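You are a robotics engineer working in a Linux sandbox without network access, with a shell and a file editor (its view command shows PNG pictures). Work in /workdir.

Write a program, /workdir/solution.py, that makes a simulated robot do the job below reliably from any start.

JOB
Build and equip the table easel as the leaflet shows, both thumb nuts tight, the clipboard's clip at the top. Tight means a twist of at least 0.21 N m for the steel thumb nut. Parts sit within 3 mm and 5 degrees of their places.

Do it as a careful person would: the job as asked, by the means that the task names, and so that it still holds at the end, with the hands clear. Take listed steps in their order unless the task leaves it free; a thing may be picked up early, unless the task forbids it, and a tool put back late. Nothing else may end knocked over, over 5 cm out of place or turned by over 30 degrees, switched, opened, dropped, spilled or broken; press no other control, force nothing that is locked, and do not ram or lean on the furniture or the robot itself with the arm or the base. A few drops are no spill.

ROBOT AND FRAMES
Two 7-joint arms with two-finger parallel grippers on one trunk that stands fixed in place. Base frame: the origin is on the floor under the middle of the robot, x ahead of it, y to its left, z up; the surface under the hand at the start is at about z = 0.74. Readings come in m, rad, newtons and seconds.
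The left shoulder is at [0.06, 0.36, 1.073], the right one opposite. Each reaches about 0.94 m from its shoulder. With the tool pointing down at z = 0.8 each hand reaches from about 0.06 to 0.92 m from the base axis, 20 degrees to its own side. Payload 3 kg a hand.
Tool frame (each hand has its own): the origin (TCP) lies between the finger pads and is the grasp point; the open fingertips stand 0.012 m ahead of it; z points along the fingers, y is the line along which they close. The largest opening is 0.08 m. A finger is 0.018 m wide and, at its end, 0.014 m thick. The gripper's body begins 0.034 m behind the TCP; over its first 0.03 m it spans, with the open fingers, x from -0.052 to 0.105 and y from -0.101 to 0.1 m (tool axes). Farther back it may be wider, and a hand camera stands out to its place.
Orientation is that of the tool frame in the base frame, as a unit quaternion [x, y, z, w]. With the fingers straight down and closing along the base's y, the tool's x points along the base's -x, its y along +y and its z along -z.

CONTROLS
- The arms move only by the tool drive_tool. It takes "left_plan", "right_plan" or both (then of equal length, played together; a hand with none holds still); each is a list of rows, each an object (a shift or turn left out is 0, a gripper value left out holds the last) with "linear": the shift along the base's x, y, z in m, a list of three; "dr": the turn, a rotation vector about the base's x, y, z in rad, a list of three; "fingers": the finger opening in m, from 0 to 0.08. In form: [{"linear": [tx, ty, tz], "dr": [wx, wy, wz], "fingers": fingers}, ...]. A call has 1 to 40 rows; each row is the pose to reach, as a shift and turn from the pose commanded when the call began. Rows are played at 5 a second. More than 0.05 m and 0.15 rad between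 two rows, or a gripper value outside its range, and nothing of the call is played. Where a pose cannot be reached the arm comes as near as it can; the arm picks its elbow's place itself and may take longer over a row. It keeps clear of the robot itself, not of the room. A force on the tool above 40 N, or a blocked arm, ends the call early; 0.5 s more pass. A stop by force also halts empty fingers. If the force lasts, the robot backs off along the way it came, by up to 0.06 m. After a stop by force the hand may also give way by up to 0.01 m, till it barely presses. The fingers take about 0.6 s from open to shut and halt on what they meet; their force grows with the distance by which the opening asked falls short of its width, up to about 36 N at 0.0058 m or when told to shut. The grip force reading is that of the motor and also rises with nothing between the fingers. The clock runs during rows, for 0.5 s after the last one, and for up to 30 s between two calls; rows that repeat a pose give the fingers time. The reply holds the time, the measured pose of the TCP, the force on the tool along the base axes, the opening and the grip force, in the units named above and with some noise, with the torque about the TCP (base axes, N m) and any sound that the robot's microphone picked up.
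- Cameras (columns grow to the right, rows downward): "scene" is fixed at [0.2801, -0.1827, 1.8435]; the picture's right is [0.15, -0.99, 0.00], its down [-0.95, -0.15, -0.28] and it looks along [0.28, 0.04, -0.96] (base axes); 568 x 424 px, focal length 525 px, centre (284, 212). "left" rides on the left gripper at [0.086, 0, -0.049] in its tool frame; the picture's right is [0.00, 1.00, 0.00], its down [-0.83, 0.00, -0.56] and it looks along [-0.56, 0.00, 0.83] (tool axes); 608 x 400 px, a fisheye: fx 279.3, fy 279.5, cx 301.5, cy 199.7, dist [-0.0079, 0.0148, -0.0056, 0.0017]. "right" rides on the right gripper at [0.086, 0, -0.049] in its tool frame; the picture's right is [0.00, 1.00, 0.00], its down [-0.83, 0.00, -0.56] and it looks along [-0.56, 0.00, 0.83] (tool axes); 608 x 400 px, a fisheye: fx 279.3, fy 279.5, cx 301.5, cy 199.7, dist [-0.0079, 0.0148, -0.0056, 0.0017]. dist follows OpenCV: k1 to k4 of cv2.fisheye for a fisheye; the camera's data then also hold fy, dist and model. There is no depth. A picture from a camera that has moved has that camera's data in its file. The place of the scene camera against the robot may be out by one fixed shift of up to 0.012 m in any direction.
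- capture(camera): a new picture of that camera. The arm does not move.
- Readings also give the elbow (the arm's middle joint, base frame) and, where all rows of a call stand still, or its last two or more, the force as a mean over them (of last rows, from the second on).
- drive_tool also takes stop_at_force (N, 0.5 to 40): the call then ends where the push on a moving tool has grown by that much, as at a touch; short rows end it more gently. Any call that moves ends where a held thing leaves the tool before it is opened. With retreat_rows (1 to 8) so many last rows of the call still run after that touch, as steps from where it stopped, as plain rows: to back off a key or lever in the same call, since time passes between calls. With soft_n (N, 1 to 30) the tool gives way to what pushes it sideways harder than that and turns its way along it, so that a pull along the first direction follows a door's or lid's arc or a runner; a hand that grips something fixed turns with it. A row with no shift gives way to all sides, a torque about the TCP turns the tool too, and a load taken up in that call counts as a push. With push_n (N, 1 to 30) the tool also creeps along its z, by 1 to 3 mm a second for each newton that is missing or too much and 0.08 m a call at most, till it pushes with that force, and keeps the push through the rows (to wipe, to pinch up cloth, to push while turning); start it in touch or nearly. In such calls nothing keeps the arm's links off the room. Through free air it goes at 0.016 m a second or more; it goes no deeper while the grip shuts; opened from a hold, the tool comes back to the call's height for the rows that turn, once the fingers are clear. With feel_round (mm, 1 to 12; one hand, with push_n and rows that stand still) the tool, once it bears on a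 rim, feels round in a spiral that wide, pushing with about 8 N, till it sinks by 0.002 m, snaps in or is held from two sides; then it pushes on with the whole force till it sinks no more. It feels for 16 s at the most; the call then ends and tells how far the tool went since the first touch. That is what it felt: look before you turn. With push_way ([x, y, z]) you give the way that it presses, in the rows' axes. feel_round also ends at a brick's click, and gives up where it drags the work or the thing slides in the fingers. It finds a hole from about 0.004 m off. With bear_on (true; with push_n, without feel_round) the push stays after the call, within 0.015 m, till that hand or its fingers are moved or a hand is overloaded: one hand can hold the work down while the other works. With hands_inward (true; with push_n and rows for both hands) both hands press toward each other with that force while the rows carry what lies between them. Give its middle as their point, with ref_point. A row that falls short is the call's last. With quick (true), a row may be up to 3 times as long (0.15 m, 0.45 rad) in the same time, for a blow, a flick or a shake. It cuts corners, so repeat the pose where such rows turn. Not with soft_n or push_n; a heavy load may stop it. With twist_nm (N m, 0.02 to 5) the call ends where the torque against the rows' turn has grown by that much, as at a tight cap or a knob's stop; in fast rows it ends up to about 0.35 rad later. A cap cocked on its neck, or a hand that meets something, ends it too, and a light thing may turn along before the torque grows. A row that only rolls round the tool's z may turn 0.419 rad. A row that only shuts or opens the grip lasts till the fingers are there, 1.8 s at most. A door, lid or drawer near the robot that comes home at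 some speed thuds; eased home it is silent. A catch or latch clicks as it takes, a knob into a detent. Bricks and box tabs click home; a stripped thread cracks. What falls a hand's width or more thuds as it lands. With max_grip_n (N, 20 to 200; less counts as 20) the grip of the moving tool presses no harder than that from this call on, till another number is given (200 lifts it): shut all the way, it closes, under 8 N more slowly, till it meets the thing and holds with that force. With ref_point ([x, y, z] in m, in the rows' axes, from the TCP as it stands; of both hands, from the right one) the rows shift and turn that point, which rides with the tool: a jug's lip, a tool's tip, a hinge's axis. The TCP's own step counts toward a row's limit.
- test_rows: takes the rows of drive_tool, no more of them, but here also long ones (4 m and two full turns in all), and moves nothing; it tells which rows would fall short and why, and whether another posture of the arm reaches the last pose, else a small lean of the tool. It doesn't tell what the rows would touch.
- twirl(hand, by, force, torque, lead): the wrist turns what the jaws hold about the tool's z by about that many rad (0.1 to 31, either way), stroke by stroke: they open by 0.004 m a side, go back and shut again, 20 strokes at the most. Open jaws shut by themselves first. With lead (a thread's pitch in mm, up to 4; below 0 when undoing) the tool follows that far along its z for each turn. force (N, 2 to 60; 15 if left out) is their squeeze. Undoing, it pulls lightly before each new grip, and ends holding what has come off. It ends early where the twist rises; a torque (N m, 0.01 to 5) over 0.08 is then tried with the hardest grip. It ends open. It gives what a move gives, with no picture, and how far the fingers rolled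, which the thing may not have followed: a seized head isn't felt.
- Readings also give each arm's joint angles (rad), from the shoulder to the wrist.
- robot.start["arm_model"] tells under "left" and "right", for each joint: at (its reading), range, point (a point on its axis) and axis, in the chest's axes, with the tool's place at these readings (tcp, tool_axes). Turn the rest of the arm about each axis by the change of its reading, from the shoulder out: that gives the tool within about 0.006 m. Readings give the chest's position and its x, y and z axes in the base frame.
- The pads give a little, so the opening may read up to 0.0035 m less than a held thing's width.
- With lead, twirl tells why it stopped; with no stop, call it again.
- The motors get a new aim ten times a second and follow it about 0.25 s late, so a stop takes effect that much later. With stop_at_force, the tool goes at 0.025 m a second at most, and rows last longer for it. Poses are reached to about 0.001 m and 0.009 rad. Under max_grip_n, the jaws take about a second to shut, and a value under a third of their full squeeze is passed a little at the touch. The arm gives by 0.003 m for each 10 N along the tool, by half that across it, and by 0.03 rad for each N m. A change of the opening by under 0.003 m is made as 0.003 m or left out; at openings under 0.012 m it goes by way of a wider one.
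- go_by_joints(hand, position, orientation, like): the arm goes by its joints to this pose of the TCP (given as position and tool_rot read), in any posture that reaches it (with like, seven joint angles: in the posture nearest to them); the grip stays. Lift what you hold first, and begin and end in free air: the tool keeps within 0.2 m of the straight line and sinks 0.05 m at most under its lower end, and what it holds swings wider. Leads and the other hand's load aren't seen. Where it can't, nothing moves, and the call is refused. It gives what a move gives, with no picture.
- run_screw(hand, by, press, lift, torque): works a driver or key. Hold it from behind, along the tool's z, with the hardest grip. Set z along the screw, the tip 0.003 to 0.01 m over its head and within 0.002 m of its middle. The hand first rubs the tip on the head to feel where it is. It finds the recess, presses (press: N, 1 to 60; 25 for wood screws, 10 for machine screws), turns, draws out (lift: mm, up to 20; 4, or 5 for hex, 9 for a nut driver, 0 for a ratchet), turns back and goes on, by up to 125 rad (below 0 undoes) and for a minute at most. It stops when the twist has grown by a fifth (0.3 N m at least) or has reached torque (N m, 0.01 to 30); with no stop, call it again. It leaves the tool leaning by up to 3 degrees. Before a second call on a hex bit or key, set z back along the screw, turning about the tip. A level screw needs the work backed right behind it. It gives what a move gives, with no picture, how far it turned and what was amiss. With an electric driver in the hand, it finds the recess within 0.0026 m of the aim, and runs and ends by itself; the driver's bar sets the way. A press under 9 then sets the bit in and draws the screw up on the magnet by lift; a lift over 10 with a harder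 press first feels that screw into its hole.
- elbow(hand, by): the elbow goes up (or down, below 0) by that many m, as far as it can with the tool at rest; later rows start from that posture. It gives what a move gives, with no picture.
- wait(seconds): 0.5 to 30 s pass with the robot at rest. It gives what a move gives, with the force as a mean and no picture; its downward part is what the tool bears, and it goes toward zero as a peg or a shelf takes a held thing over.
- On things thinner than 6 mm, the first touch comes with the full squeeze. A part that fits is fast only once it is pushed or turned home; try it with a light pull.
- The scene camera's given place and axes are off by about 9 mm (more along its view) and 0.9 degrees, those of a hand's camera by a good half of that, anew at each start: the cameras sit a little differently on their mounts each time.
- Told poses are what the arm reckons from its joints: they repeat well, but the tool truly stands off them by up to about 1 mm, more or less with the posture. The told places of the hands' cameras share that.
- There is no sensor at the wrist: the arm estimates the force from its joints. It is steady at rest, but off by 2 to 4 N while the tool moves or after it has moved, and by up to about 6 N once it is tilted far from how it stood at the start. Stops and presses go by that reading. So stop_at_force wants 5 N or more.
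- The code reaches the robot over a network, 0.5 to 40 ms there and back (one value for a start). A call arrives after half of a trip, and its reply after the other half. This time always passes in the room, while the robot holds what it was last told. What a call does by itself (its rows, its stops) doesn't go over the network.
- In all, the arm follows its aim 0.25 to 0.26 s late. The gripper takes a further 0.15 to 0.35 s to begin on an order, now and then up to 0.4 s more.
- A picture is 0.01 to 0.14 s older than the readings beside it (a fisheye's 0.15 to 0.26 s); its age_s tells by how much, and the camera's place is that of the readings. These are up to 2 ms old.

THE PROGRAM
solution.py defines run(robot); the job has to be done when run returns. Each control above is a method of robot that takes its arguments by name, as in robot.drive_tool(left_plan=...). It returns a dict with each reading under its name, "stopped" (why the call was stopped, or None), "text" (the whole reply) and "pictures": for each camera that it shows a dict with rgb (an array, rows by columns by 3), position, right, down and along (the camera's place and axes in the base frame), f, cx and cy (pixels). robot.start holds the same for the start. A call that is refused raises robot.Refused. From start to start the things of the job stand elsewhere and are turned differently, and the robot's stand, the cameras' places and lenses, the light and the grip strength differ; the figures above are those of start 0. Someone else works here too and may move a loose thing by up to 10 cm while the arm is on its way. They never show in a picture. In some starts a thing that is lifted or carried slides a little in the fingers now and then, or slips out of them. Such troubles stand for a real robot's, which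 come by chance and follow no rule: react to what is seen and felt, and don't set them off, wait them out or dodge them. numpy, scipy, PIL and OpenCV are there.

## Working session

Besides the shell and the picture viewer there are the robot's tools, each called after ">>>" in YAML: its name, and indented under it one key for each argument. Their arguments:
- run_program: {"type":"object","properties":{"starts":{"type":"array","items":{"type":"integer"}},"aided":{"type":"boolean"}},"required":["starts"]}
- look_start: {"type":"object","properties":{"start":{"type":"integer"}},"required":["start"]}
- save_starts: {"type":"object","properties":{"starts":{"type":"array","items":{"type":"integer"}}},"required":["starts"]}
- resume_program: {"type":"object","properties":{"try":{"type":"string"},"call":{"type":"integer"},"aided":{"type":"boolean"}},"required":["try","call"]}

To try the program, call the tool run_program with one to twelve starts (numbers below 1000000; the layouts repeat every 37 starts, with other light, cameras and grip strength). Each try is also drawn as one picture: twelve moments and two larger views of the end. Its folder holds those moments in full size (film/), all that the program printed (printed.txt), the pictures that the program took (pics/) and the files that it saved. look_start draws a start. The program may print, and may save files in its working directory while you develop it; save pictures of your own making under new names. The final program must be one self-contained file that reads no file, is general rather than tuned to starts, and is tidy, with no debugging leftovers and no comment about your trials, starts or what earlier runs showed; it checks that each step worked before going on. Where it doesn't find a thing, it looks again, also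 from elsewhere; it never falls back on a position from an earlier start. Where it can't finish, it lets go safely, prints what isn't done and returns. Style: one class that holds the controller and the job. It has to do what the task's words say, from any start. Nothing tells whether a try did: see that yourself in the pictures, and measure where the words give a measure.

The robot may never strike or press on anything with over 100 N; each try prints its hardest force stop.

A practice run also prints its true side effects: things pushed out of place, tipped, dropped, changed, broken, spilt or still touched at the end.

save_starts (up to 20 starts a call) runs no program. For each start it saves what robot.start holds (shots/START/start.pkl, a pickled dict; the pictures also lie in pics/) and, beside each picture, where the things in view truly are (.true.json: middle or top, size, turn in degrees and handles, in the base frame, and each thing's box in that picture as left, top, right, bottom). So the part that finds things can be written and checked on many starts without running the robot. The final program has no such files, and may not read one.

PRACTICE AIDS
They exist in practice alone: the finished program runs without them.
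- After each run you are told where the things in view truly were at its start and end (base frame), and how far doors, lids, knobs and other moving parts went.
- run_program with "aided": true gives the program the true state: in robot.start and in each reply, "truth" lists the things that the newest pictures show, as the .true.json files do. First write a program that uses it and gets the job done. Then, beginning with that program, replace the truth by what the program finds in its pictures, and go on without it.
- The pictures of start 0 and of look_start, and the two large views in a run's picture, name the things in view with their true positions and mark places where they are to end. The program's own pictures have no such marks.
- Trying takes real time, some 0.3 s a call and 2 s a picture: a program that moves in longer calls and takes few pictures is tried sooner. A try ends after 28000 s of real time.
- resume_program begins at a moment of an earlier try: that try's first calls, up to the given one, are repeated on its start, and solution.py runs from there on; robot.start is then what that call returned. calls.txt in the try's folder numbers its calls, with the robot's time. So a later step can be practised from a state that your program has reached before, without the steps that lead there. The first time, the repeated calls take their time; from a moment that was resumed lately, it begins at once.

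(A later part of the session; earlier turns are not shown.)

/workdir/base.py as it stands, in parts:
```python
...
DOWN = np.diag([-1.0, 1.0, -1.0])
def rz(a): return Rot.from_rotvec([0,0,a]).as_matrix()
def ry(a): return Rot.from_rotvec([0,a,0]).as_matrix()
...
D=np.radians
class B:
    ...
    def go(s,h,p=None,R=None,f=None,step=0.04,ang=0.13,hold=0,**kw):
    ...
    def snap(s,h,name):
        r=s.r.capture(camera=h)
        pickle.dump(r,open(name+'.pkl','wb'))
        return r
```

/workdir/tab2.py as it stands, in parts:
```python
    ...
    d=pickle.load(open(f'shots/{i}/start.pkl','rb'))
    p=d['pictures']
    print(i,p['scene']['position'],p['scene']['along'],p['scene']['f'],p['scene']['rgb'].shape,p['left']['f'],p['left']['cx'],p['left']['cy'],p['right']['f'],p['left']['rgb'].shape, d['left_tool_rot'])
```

>>> run_program:
  starts: [0]
  aided: true

```text
start 0: the program ran to its end; ended at 148 s after 116 calls; force stops 0; side effects: none; picture: runs/004_start0/film.png
truly, at the start (base frame, m): black clamp bar middle [0.545, 0.15, 0.765], turned -90.0 degrees; lipped easel ledge middle [0.73, 0.15, 0.773], turned -90.0 degrees; easel cheek middle [0.54, -0.485, 0.802], turned -180.0 degrees; easel slat middle [0.605, 0.15, 0.764], turned -90.0 degrees; red stop peg middle [0.577, -0.359, 0.763], turned -8.0 degrees; nylon washer middle [0.638, 0.082, 0.751], turned -162.0 degrees; blue water cup middle [0.541, 0.3, 0.769], turned 157.0 degrees; easel cheek middle [0.47, -0.485, 0.802], turned -180.0 degrees; easel slat middle [0.666, 0.15, 0.764], turned -90.0 degrees; red stop peg middle [0.513, -0.346, 0.763], turned 17.0 degrees; nylon washer middle [0.442, -0.133, 0.751], turned -75.0 degrees; yellow water cup middle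 [0.438, 0.15, 0.772], turned 104.0 degrees; green low-tack tape middle [0.484, 0.055, 0.758], turned -114.0 degrees; sketch clipboard middle [0.67, -0.485, 0.771], turned -90.0 degrees; steel thumb nut middle [0.486, -0.029, 0.757], turned 179.0 degrees; steel thumb nut middle [0.455, -0.197, 0.757], turned -90.0 degrees
truly, at the end (base frame, m): black clamp bar middle [0.545, 0.15, 0.765], turned -90.0 degrees; lipped easel ledge middle [0.73, 0.15, 0.773], turned -90.0 degrees; easel cheek middle [0.54, -0.485, 0.802], turned -180.0 degrees; easel slat middle [0.605, 0.15, 0.764], turned -90.0 degrees; red stop peg middle [0.577, -0.359, 0.763], turned -8.0 degrees; nylon washer middle [0.638, 0.082, 0.751], turned -162.0 degrees; blue water cup middle [0.541, 0.3, 0.769], turned 157.0 degrees; easel cheek middle [0.47, -0.485, 0.802], turned -180.0 degrees; easel slat middle [0.666, 0.15, 0.764], turned -90.0 degrees; red stop peg middle [0.513, -0.346, 0.763], turned 17.0 degrees; nylon washer middle [0.442, -0.133, 0.751], turned -75.0 degrees; yellow water cup middle [0.438, 0.15, 0.772], turned 104.0 degrees; green low-tack tape middle [0.484, 0.055, 0.758], turned -114.0 degrees; sketch clipboard middle [0.67, -0.485, 0.771], turned -90.0 degrees; steel thumb nut middle [0.486, -0.029, 0.757], turned 179.0 degrees; steel thumb nut middle [0.455, -0.197, 0.757], turned -90.0 degrees
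0 right [ 0.595 -0.26   0.84 ] [0.5942, -0.2608, 0.8397]
1 right [ 0.655 -0.26   0.84 ] [0.6546, -0.2605, 0.8402]
2 right [ 0.735 -0.26   0.84 ] [0.7348, -0.2606, 0.8397]
3 right [ 0.735 -0.09   0.84 ] [0.7349, -0.0904, 0.8393]
4 right [ 0.595 -0.09   0.84 ] [0.5946, -0.0902, 0.8399]
5 right [ 0.629 -0.121  0.916] [0.6288, -0.1209, 0.9157]
6 right [ 0.629 -0.159  0.916] [0.6285, -0.1597, 0.9161]
7 right [ 0.651 -0.159  0.916] [0.6508, -0.1599, 0.9157]
8 right [ 0.725 -0.09   0.847] [0.7257, -0.0904, 0.8474]
9 right [ 0.728 -0.094  0.847] [0.7276, -0.0942, 0.8467]
10 right [ 0.474 -0.29   0.824] [0.4742, -0.2907, 0.8245]
11 right [ 0.473 -0.17   0.81 ] [0.4733, -0.1706, 0.8101]
12 right [ 0.54  -0.352  0.835] [0.5404, -0.3518, 0.8347]
13 right [ 0.405 -0.485  0.9  ] [0.4051, -0.4854, 0.9004]
14 right [ 0.43  -0.56   0.883] [0.4297, -0.5604, 0.8831]
15 right [ 0.43  -0.41   0.873] [0.4298, -0.4107, 0.8729]
16 right [ 0.548 -0.485  0.911] [0.5483, -0.485, 0.9113]
17 right [ 0.505 -0.479  0.919] [0.5054, -0.4791, 0.9192]
18 right [ 0.505 -0.57   0.891] [0.5052, -0.5706, 0.8915]
19 right [ 0.695 -0.485  0.887] [0.6949, -0.4855, 0.8874]
20 right [ 0.7   -0.439  0.88 ] [0.6998, -0.4384, 0.8809]
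21 right [ 0.7   -0.531  0.88 ] [0.6997, -0.5313, 0.8802]
22 left [0.595 0.08  0.84 ] [0.5942, 0.079, 0.8395]
23 left [0.595 0.22  0.84 ] [0.5949, 0.2196, 0.8392]
24 left [0.725 0.22  0.84 ] [0.725, 0.2196, 0.8393]
25 left [0.725 0.08  0.84 ] [0.7248, 0.0791, 0.8389]
26 left [0.7   0.251 0.844] [0.7006, 0.2512, 0.8437]
27 left [0.58  0.251 0.844] [0.5797, 0.2509, 0.8444]
28 left [0.629 0.131 0.926] [0.6288, 0.1301, 0.9253]
29 left [0.629 0.169 0.926] [0.629, 0.1687, 0.9252]
30 left [0.536 0.3   0.853] [0.5361, 0.2997, 0.853]
31 left [0.456 0.1   0.853] [0.4563, 0.0996, 0.8531]
32 left [ 0.628 -0.073  0.907] [0.628, -0.0733, 0.9072]
```

```bash
cd /workdir; cat > vt.py <<'E'
import cv2, numpy as np, pickle, glob, os
def load(f):
    r=pickle.load(open(f,'rb')); return list(r['pictures'].values())[0]
def sheet(files,out,cols=3,flip=True,scale=1):
    ims=[]
    for f in files:
        im=(load(f)['rgb'][...,::-1] if f.endswith('pkl') else cv2.imread(f))
        if flip: im=im[::-1,::-1]
        im=np.ascontiguousarray(im)
        if scale!=1: im=cv2.resize(im,None,fx=scale,fy=scale,interpolation=cv2.INTER_CUBIC if scale>1 else cv2.INTER_AREA)
        cv2.putText(im,os.path.basename(f)[:-4],(3,im.shape[0]-5),0,0.5,(0,255,255),1)
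        ims.append(im)
    while len(ims)%cols: ims.append(ims[0]*0)
    cv2.imwrite(out,np.vstack([np.hstack(ims[i:i+cols]) for i in range(0,len(ims),cols)]))
E
python3 -c "
from vt import *
fs=sorted(glob.glob('runs/004_start0/right*.pkl'))+sorted(glob.glob('runs/004_start0/left*.pkl'))
sheet(fs[:12],'v/m1.png'); sheet(fs[12:24],'v/m2.png'); sheet(fs[24:],'v/m3.png')
"
```

```text
(no output)
```

View /workdir/v/m1.png

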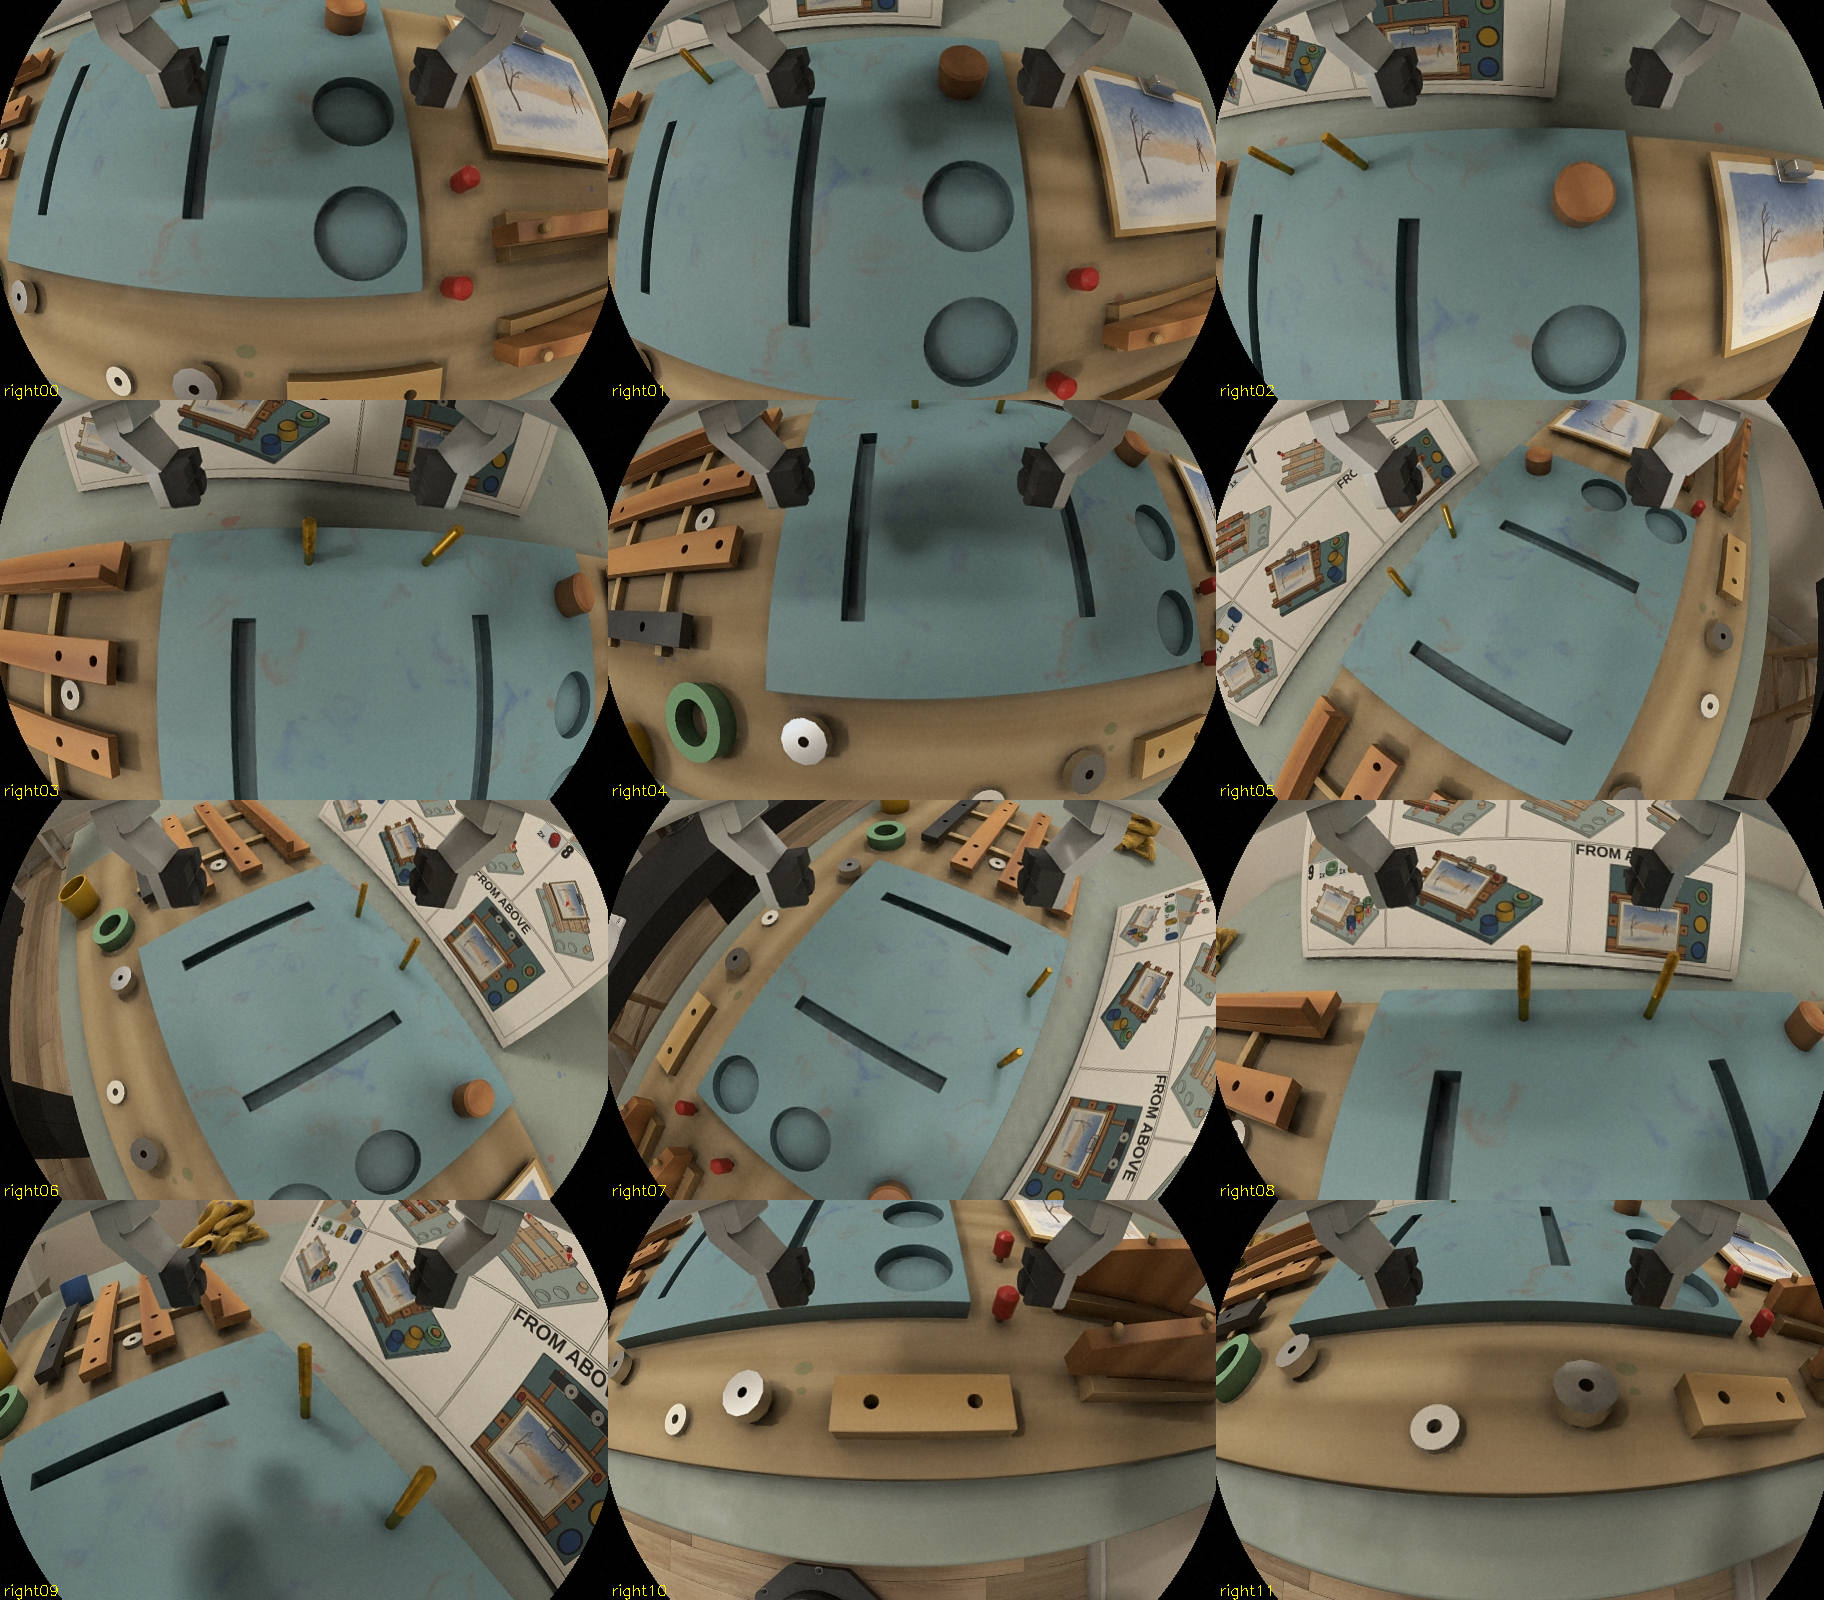

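View /workdir/v/m2.png

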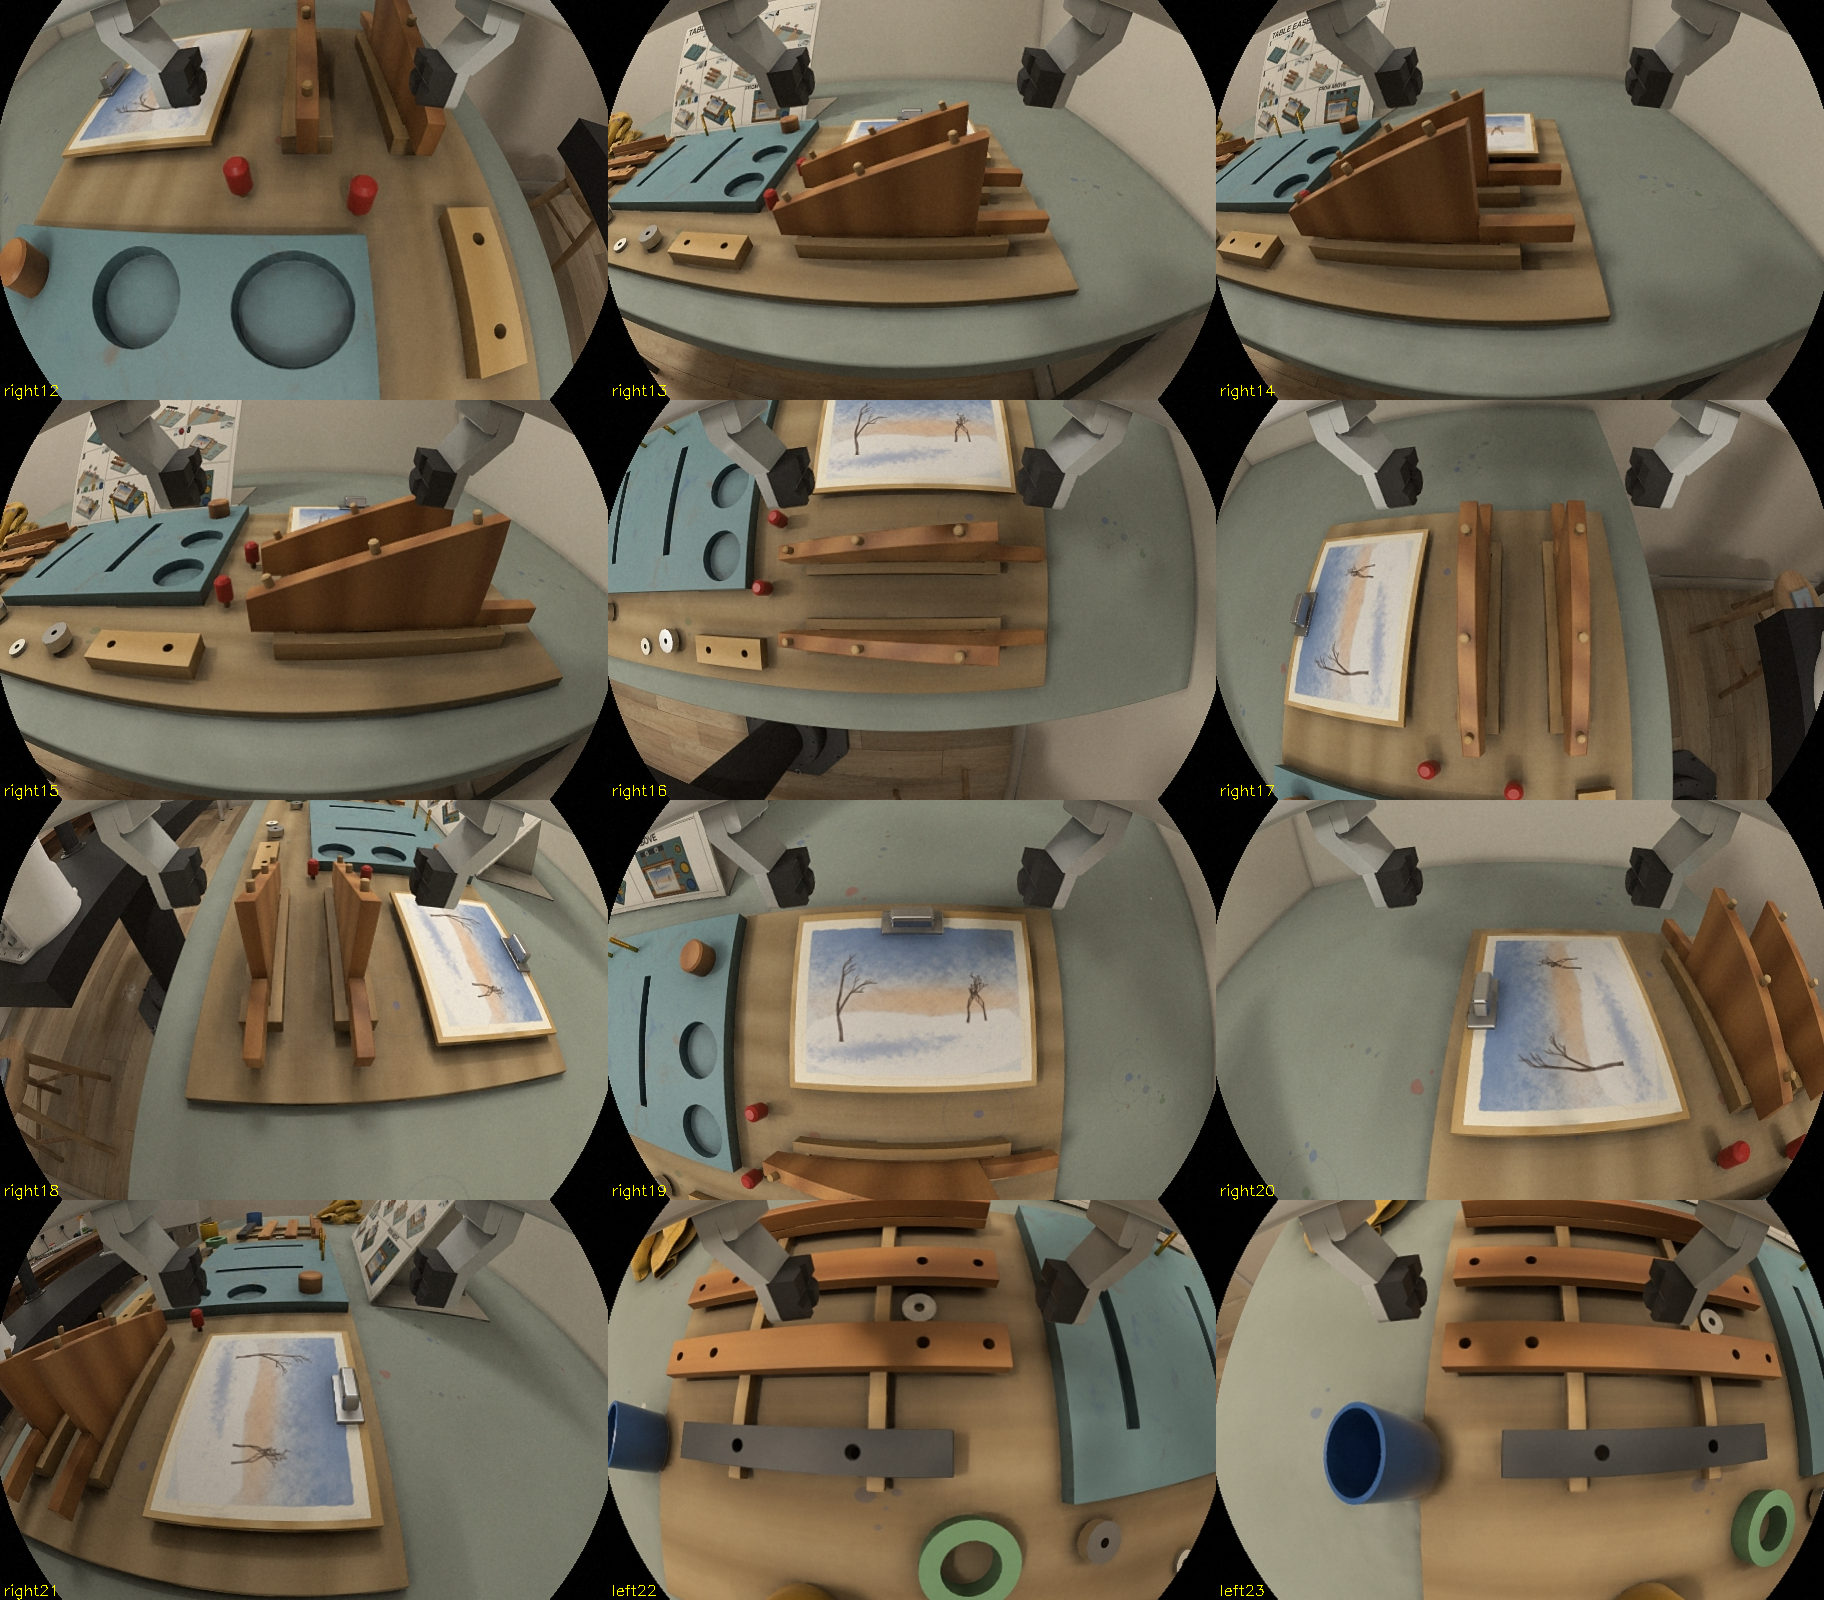

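View /workdir/v/m3.png

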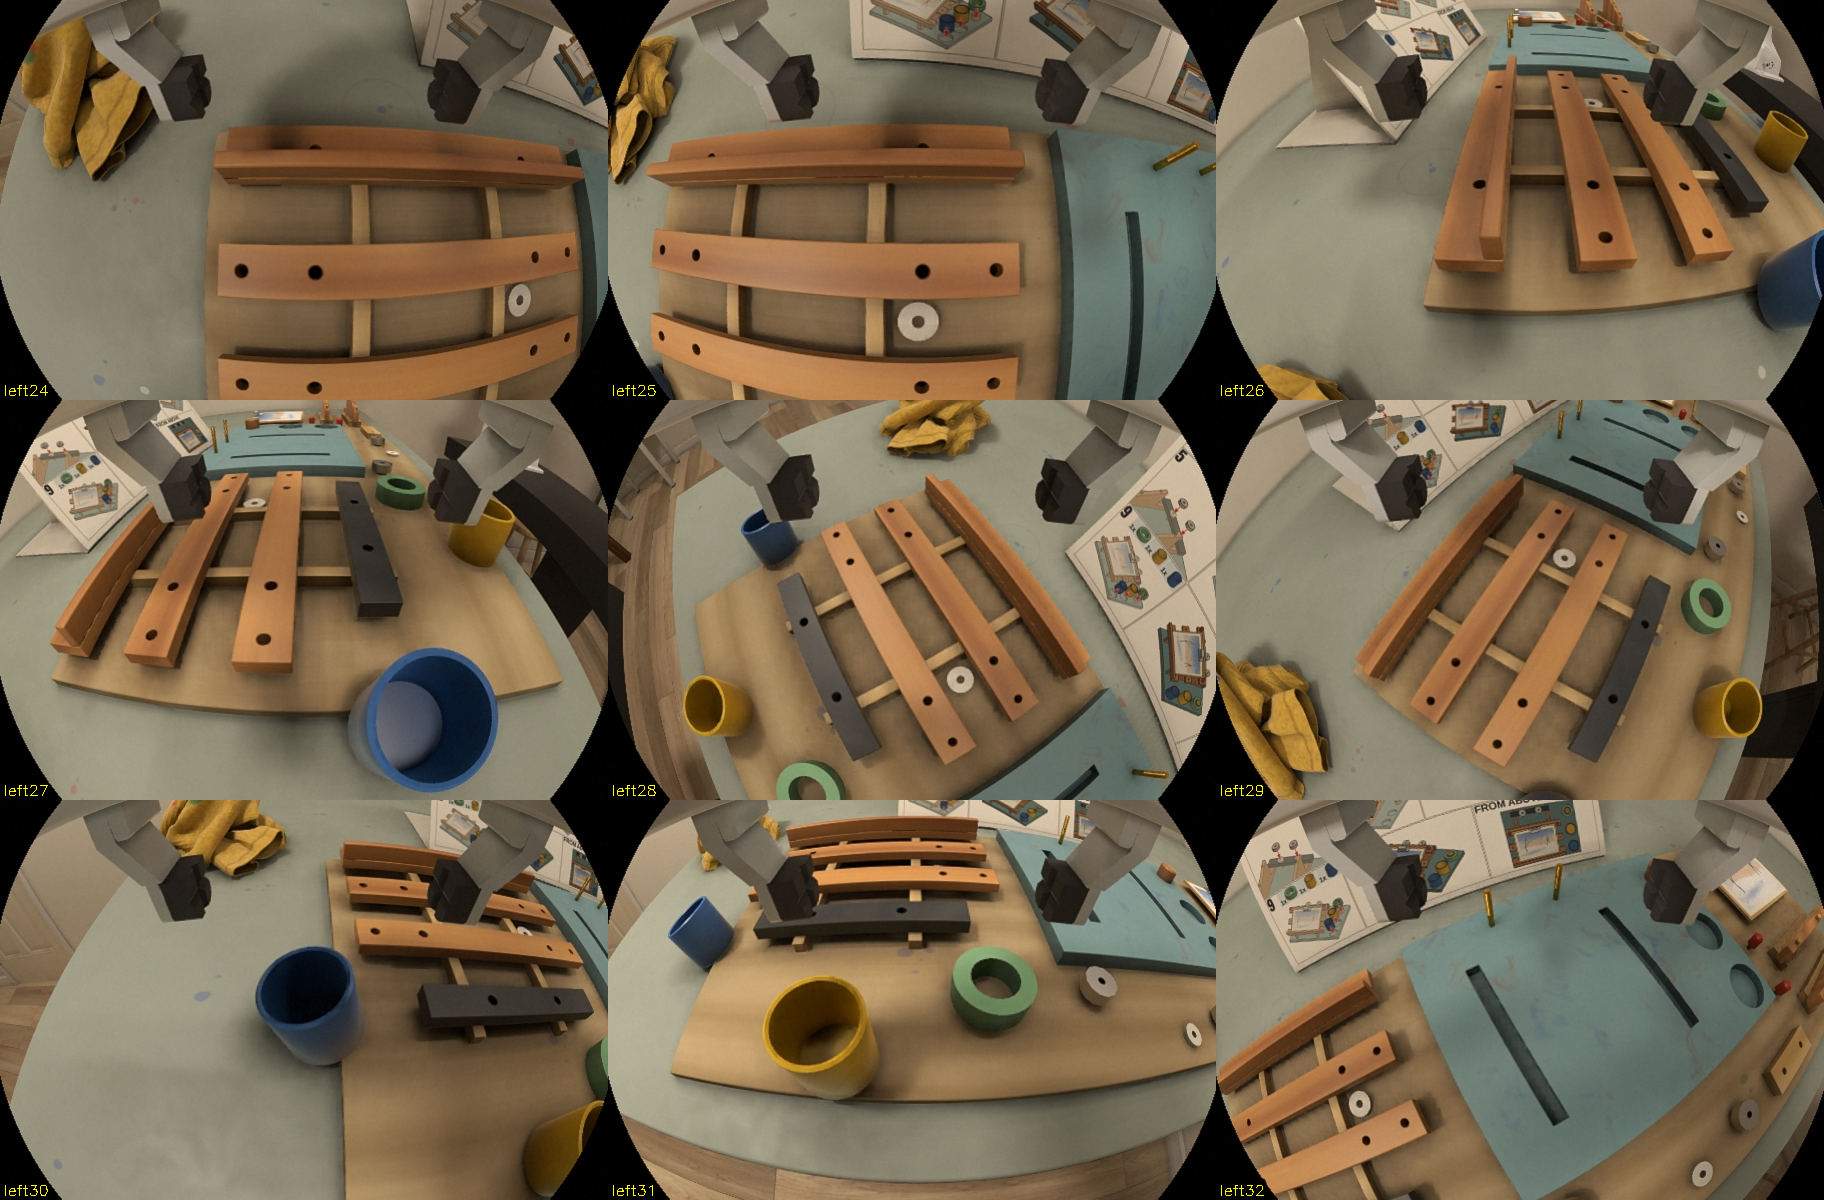

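```bash
cd /workdir; cat > cam.py <<'E'
import numpy as np, cv2, pickle, glob
from scipy.spatial.transform import Rotation as Rot
class Cam:
    def __init__(s,p,corr=None):
        s.rgb=p['rgb']; s.pos0=np.array(p['position'],float)
        R=np.array([p['right'],p['down'],p['along']],float).T
        u,_,v=np.linalg.svd(R); s.R0=u@v
        s.f=np.array([p['f'],p.get('fy',p['f'])]); s.c=np.array([p['cx'],p['cy']]); s.k=p.get('dist')
        s.set(np.zeros(6) if corr is None else corr)
    def set(s,c):
        s.pos=s.pos0+s.R0@c[:3]; s.R=s.R0@Rot.from_rotvec(c[3:6]).as_matrix()
    def proj(s,P):
        d=(np.asarray(P)-s.pos)@s.R
        if s.k is None: return d[...,:2]/d[...,2:]*s.f+s.c
        r=np.hypot(d[...,0],d[...,1])+1e-12; t=np.arctan2(r,d[...,2]); t2=t*t; k=s.k
        td=t*(1+t2*(k[0]+t2*(k[1]+t2*(k[2]+t2*k[3]))))
        return d[...,:2]*(td/r)[...,None]*s.f+s.c
    def ray(s,uv):
        m=(np.asarray(uv,float)-s.c)/s.f
        if s.k is None: d=np.concatenate([m,np.ones_like(m[...,:1])],-1)
        else:
            td=np.linalg.norm(m,axis=-1)+1e-12; t=td.copy(); k=s.k
            for _ in range(6):
                t2=t*t; t=td/(1+t2*(k[0]+t2*(k[1]+t2*(k[2]+t2*k[3]))))
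            d=np.concatenate([m*(np.sin(t)/td)[...,None],np.cos(t)[...,None]],-1)
        d=d@s.R.T
        return d/np.linalg.norm(d,axis=-1,keepdims=True)
    def hit(s,uv,z,ax=2):
        d=s.ray(uv); return s.pos+d*((z-s.pos[ax])/d[...,ax])[...,None]
    def plane(s,o,a,b,w,h):
        j,i=np.meshgrid(np.arange(w),np.arange(h))
        uv=s.proj(np.array(o)+j[...,None]*np.array(a)+i[...,None]*np.array(b)).astype(np.float32)
        return cv2.remap(s.rgb,uv[...,0],uv[...,1],cv2.INTER_CUBIC)
def load(f,corr=None):
    r=pickle.load(open(f,'rb')); return Cam(list(r['pictures'].values())[0],corr)
def tri(cams,uvs):
    A=np.zeros((3,3)); b=np.zeros(3)
    for c,uv in zip(cams,uvs):
        d=c.ray(uv); M=np.eye(3)-np.outer(d,d); A+=M; b+=M@c.pos
    return np.linalg.solve(A,b)
E
cat > ba.py <<'E'
from cam import *
from scipy.optimize import least_squares
import itertools
out={}
for h in ('right','left'):
    fs=sorted(glob.glob(f'runs/004_start0/{h}*.pkl'))
    cams=[load(f) for f in fs]
    sift=cv2.SIFT_create(contrastThreshold=0.015)
    F=[]
    for c in cams:
        # features in a rectified view of the table
        s=0.0006; t=c.hit(c.c,0.76); o=np.array([t[0]+0.2,t[1]+0.2,0.76]); a=np.array([0,-s,0]); b=np.array([-s,0,0])
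        g=cv2.cvtColor(c.plane(o,a,b,666,666),cv2.COLOR_RGB2GRAY)
        k,d=sift.detectAndCompute(g,None); q=np.array([x.pt for x in k])-0.25
        uv=c.proj(o+q[:,:1]*a+q[:,1:]*b); ok=(uv[:,1]>5)&(uv[:,1]<285)&(abs(uv[:,0]-302)<230)&(np.array([x.size for x in k])<25)
        F.append((uv[ok],d[ok]))
    M=[]
    for i,j in itertools.combinations(range(len(cams)),2):
        if np.linalg.norm(cams[i].pos-cams[j].pos)>0.3: continue
        for m,n in cv2.BFMatcher().knnMatch(F[i][1],F[j][1],k=2):
            if m.distance<0.7*n.distance:
                uv=[F[i][0][m.queryIdx],F[j][0][m.trainIdx]]
                P=tri([cams[i],cams[j]],uv)
                if 0.72<P[2]<0.86 and np.linalg.norm(cams[i].proj(P)-uv[0])<15: M.append((i,j,*uv[0],*uv[1]))
    M=np.array(M); I=M[:,0].astype(int); J=M[:,1].astype(int)
    def res(x):
        for c in cams: c.set(x)
        d1=np.zeros((len(M),3)); d2=d1.copy(); p1=d1.copy(); p2=d1.copy()
        for n,c in enumerate(cams):
            d1[I==n]=c.ray(M[I==n,2:4]); p1[I==n]=c.pos; d2[J==n]=c.ray(M[J==n,4:6]); p2[J==n]=c.pos
        n=np.cross(d1,d2); n/=np.linalg.norm(n,axis=1,keepdims=True)
        return np.sum(n*(p1-p2),1)*1000
    r=least_squares(res,np.zeros(6),loss='cauchy',f_scale=0.3,x_scale=0.001)
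    e=res(r.x); print(h,len(M),r.x[:3]*1000,np.degrees(r.x[3:]),np.median(abs(e)),np.median(abs(res(np.zeros(6)))))
    out[h]=r.x
pickle.dump(out,open('corr0.pkl','wb'))
E
python3 ba.py
```

```text
right 1029 [ 1.65700007 -1.76246874  2.40711365] [ 0.13692063 -0.10188915  0.15927277] 0.35066735186863346 1.4669463577413575
left 160 [4.56990668 4.40367362 8.93331488] [-0.27033193  0.56179603 -0.29444963] 0.535929344482263 5.486444188803599
```

```bash
cd /workdir; cat > orth.py <<'E'
from cam import *
C=pickle.load(open('corr0.pkl','rb'))
def L(n): 
    h='left' if n>=22 else 'right'
    return load(f'runs/004_start0/{h}{n:02d}.pkl',C[h])
def grid(im,a0,a1,b0,b1,step):
    im=np.ascontiguousarray(im[...,::-1]); H,W=im.shape[:2]; ov=im.copy()
    for v in np.arange(np.ceil(min(a0,a1)/step)*step,max(a0,a1),step):
        x=int(round((v-a0)/(a1-a0)*W)); cv2.line(ov,(x,0),(x,H),(255,255,0),1); cv2.putText(im,f'{v*1000:.0f}',(x+1,10),0,0.35,(0,255,255),1); cv2.putText(ov,f'{v*1000:.0f}',(x+1,10),0,0.35,(0,255,255),1)
    for v in np.arange(np.ceil(min(b0,b1)/step)*step,max(b0,b1),step):
        y=int(round((v-b0)/(b1-b0)*H)); cv2.line(ov,(0,y),(W,y),(255,255,0),1); cv2.putText(im,f'{v*1000:.0f}',(1,y-2),0,0.35,(0,255,255),1); cv2.putText(ov,f'{v*1000:.0f}',(1,y-2),0,0.35,(0,255,255),1)
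    return cv2.addWeighted(im,0.75,ov,0.25,0)
def top(c,x0,x1,y0,y1,z,s=0.00025,step=0.01,g=1.0):
    im=c.plane([x1,y1,z],[0,-s,0],[-s,0,0],int(round((y1-y0)/s)),int(round((x1-x0)/s)))
    return grid(cv2.convertScaleAbs(im,alpha=g),y1,y0,x1,x0,step)
def sidex(c,x,y0,y1,z0,z1,s=0.00025,step=0.01,g=1.0):
    im=c.plane([x,y1,z1],[0,-s,0],[0,0,-s],int(round((y1-y0)/s)),int(round((z1-z0)/s)))
    return grid(cv2.convertScaleAbs(im,alpha=g),y1,y0,z1,z0,step)
def sidey(c,y,x0,x1,z0,z1,s=0.00025,step=0.01,g=1.0):
    im=c.plane([x0,y,z1],[s,0,0],[0,0,-s],int(round((x1-x0)/s)),int(round((z1-z0)/s)))
    return grid(cv2.convertScaleAbs(im,alpha=g),x0,x1,z1,z0,step)
E
python3 -c "
from orth import *
def P(*a): return tri([L(n) for n,_,_ in a],[(607-u,399-v) for _,u,v in a])
print(P((0,183,218),(1,788-608,325)), P((0,228,36),(1,825-608,98),(2,1419-1216,218)))
print(P((3,308,518-400),(8,1524-1216,945-800),(9,304,1343-1200)))
a=top(L(1),0.50,0.77,-0.36,-0.14,0.765,g=1.3); b=top(L(4),0.50,0.77,-0.14,0.02,0.765,g=1.3);
cv2.imwrite('v/m1.png',np.hstack([b,a]))
"
```

```text
[ 0.55521014 -0.18968321  0.76613707] [ 0.69677688 -0.20029452  0.76288417]
[ 0.72841331 -0.08993763  0.81047911]
```

View /workdir/v/m1.png

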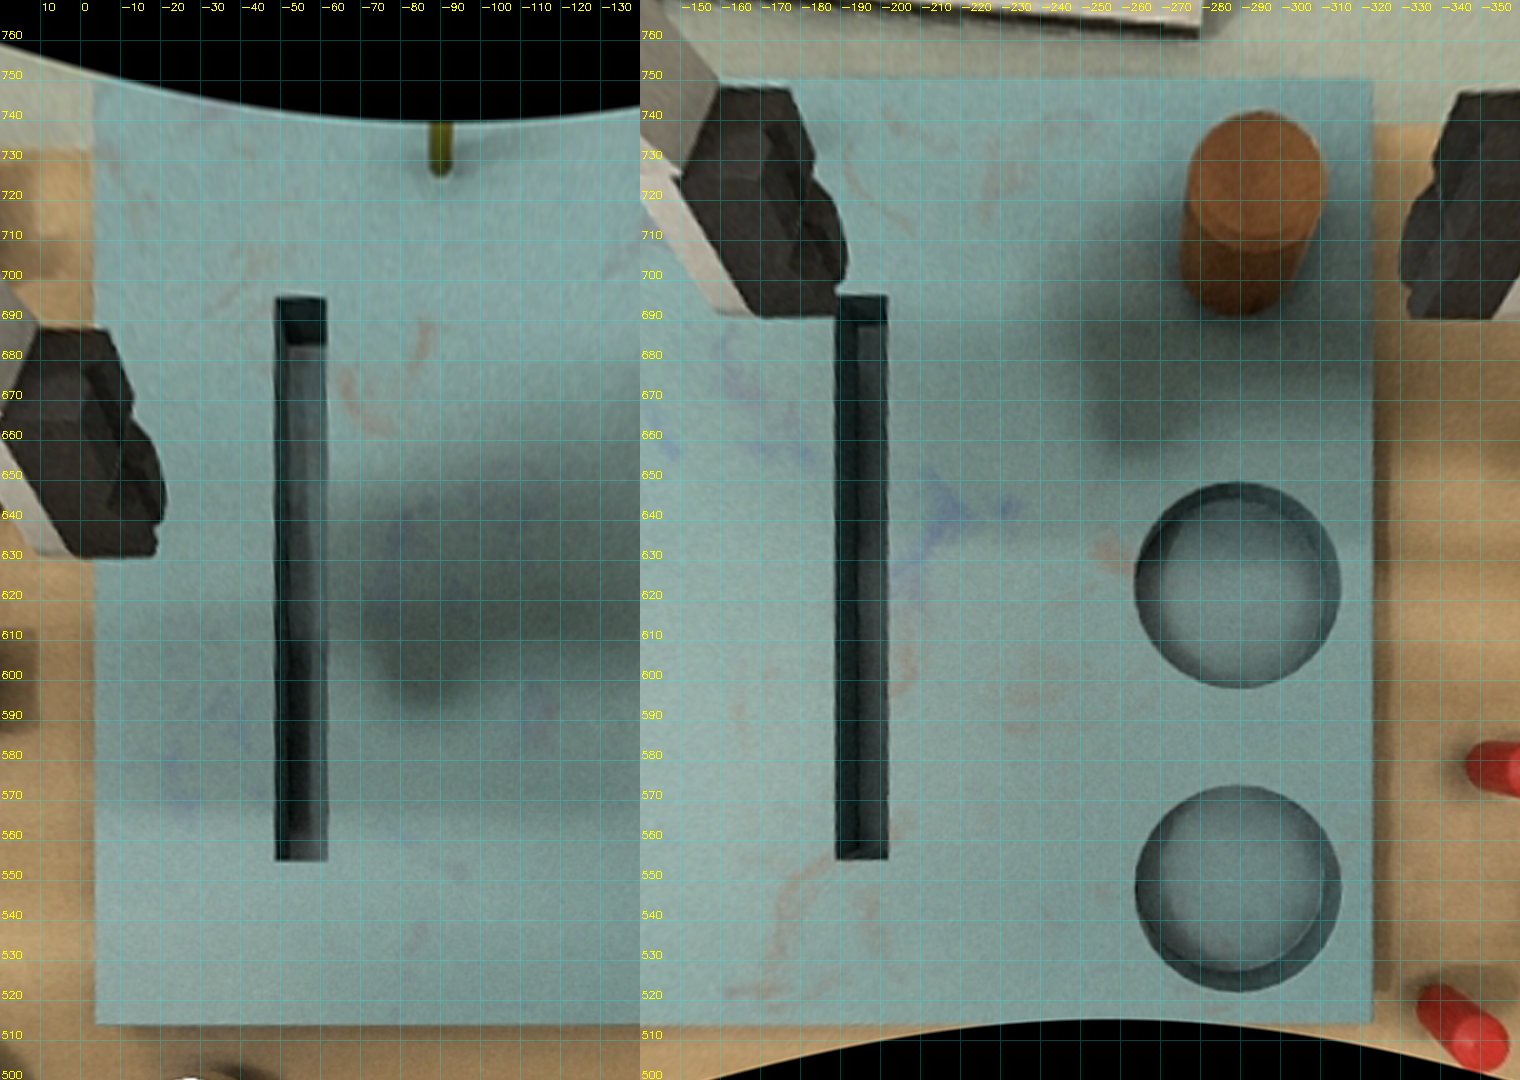

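```bash
cd /workdir; python3 -c "
from orth import *
a=sidex(L(15),0.464,-0.61,-0.36,0.74,0.86,s=0.00016,g=1.6); b=sidex(L(14),0.464,-0.61,-0.36,0.74,0.86,s=0.00016,g=1.6);
cv2.imwrite('v/m1.png',np.vstack([a,b]))
"
```

```text
(no output)
```

View /workdir/v/m1.png

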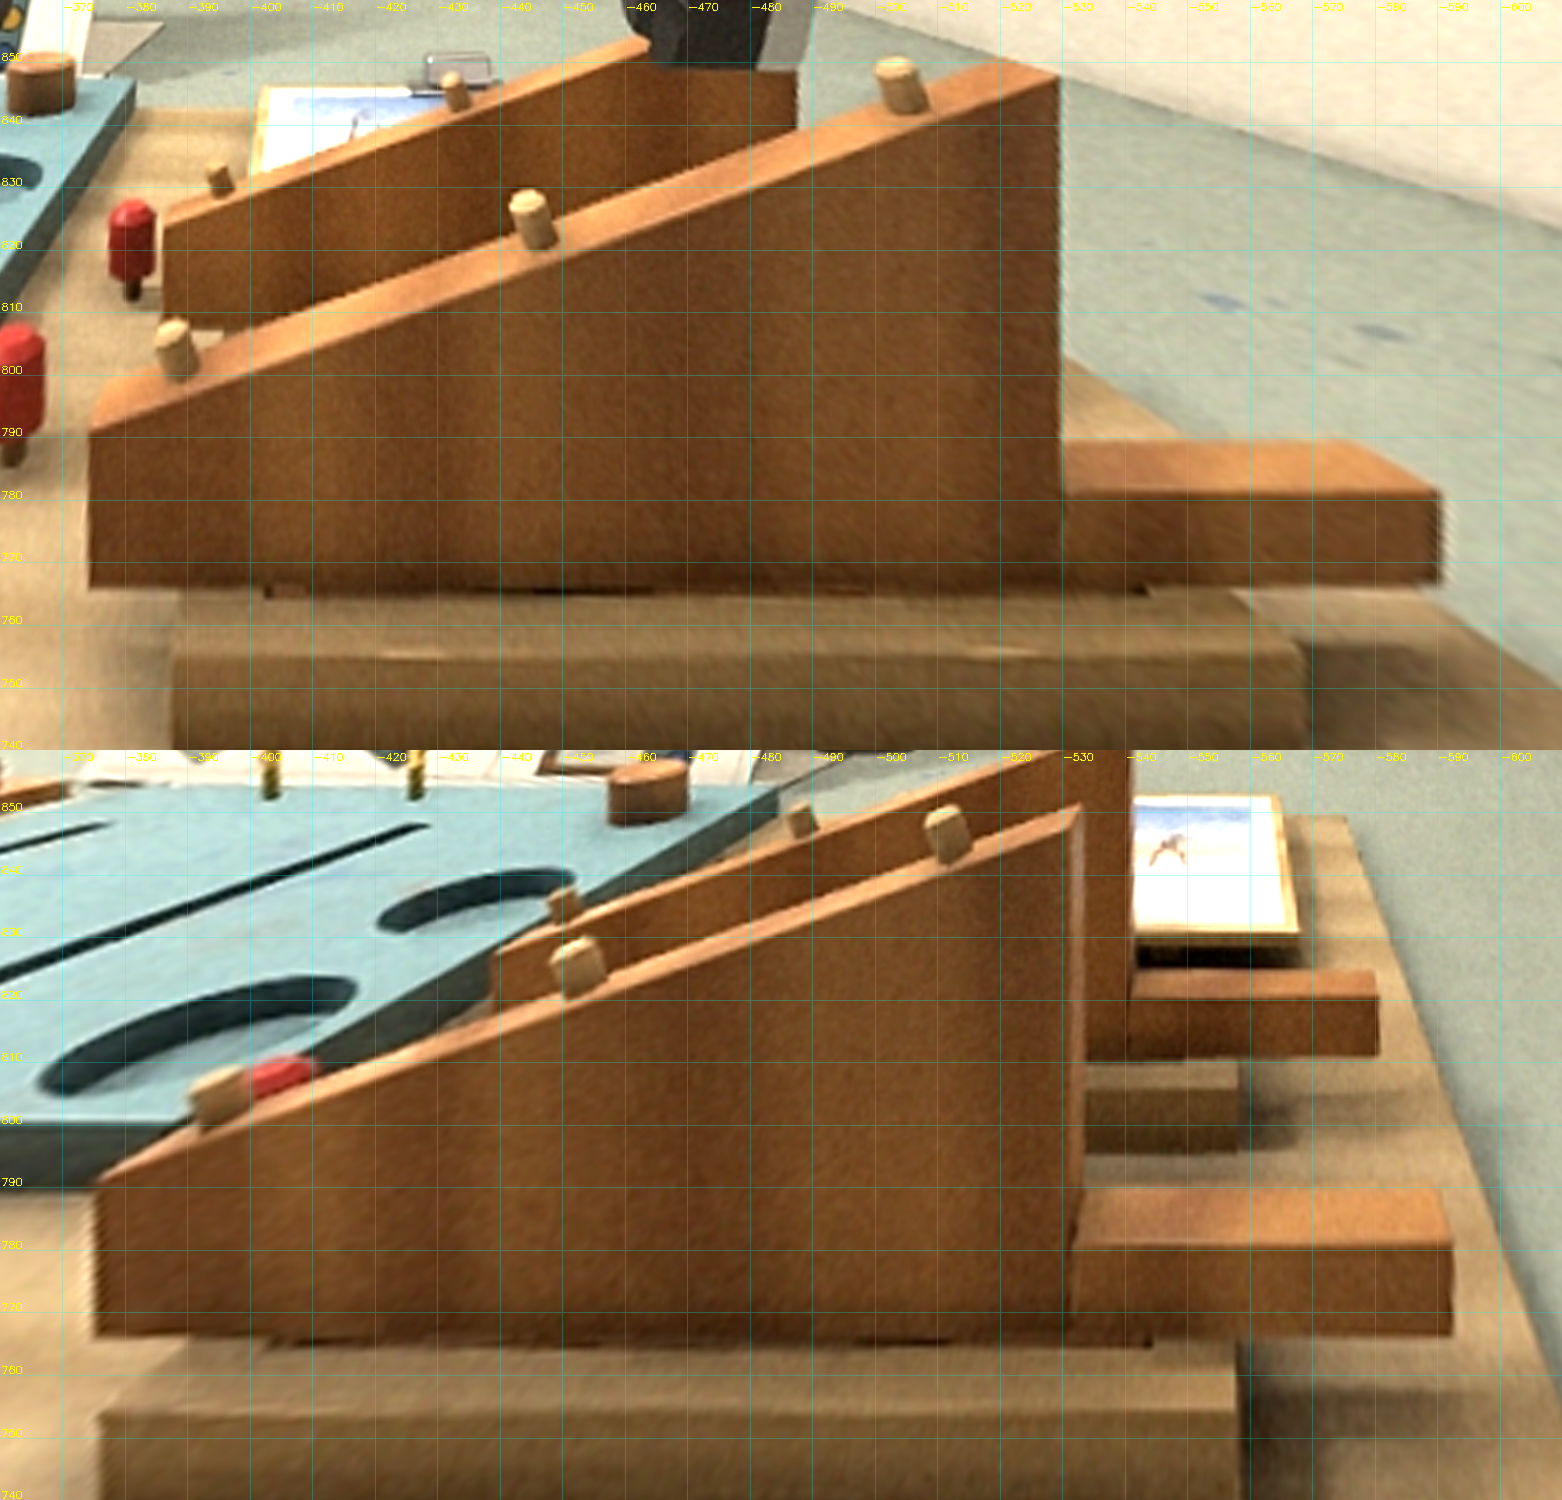

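```bash
cd /workdir; cat base.py > solution.py; cat >> solution.py <<'E'
def run(robot):
    b=B(robot)
    le=[t for t in robot.start['truth'] if 'ledge' in t['name']] if isinstance(robot.start['truth'],list) else None
    print(type(robot.start['truth']))
    K=np.array(le[0]['centre'])-[0.105,0.275,0.008]; print(K)
    b.go('left',[0.45,0.55,1.05])
    for dy in (-0.035,0.035):
      for tilt in (0,15,30,45):
        p=K+[0.104,dy,0.05]; R=ry(D(-tilt))@DOWN
        r=robot.test_rows(right_plan=[dict(linear=list(p-b.p['right']),dr=list(Rot.from_matrix(R@b.R['right'].T).as_rotvec()))])
        print(dy,tilt,r['text'])
    print(r.keys())
    # the right hand seen by the left camera
    b.go('right',[0.50,-0.10,1.10],DOWN)
    k=0
    for yaw,f in ((0,0.08),(90,0.08),(90,0.03),(90,0.0),(135,0.03),(180,0.03)):
        b.go('right',None,rz(D(yaw))@DOWN,f=f,hold=4)
        if k==0:
            R=rz(D(-90))@ry(D(-50))@DOWN
            along=R@np.array([-0.563,0,0.826]); cam=np.array([0.50,-0.10,1.135])-0.30*along
            b.go('left',cam-R@np.array([0.086,0,-0.049]),R,hold=3)
        r=b.snap('left',f'hand{k}'); pickle.dump(b.last,open(f'state{k}.pk','wb')); k+=1
        b.snap('right',f'own{k}')
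E
```

```text
(no output)
```

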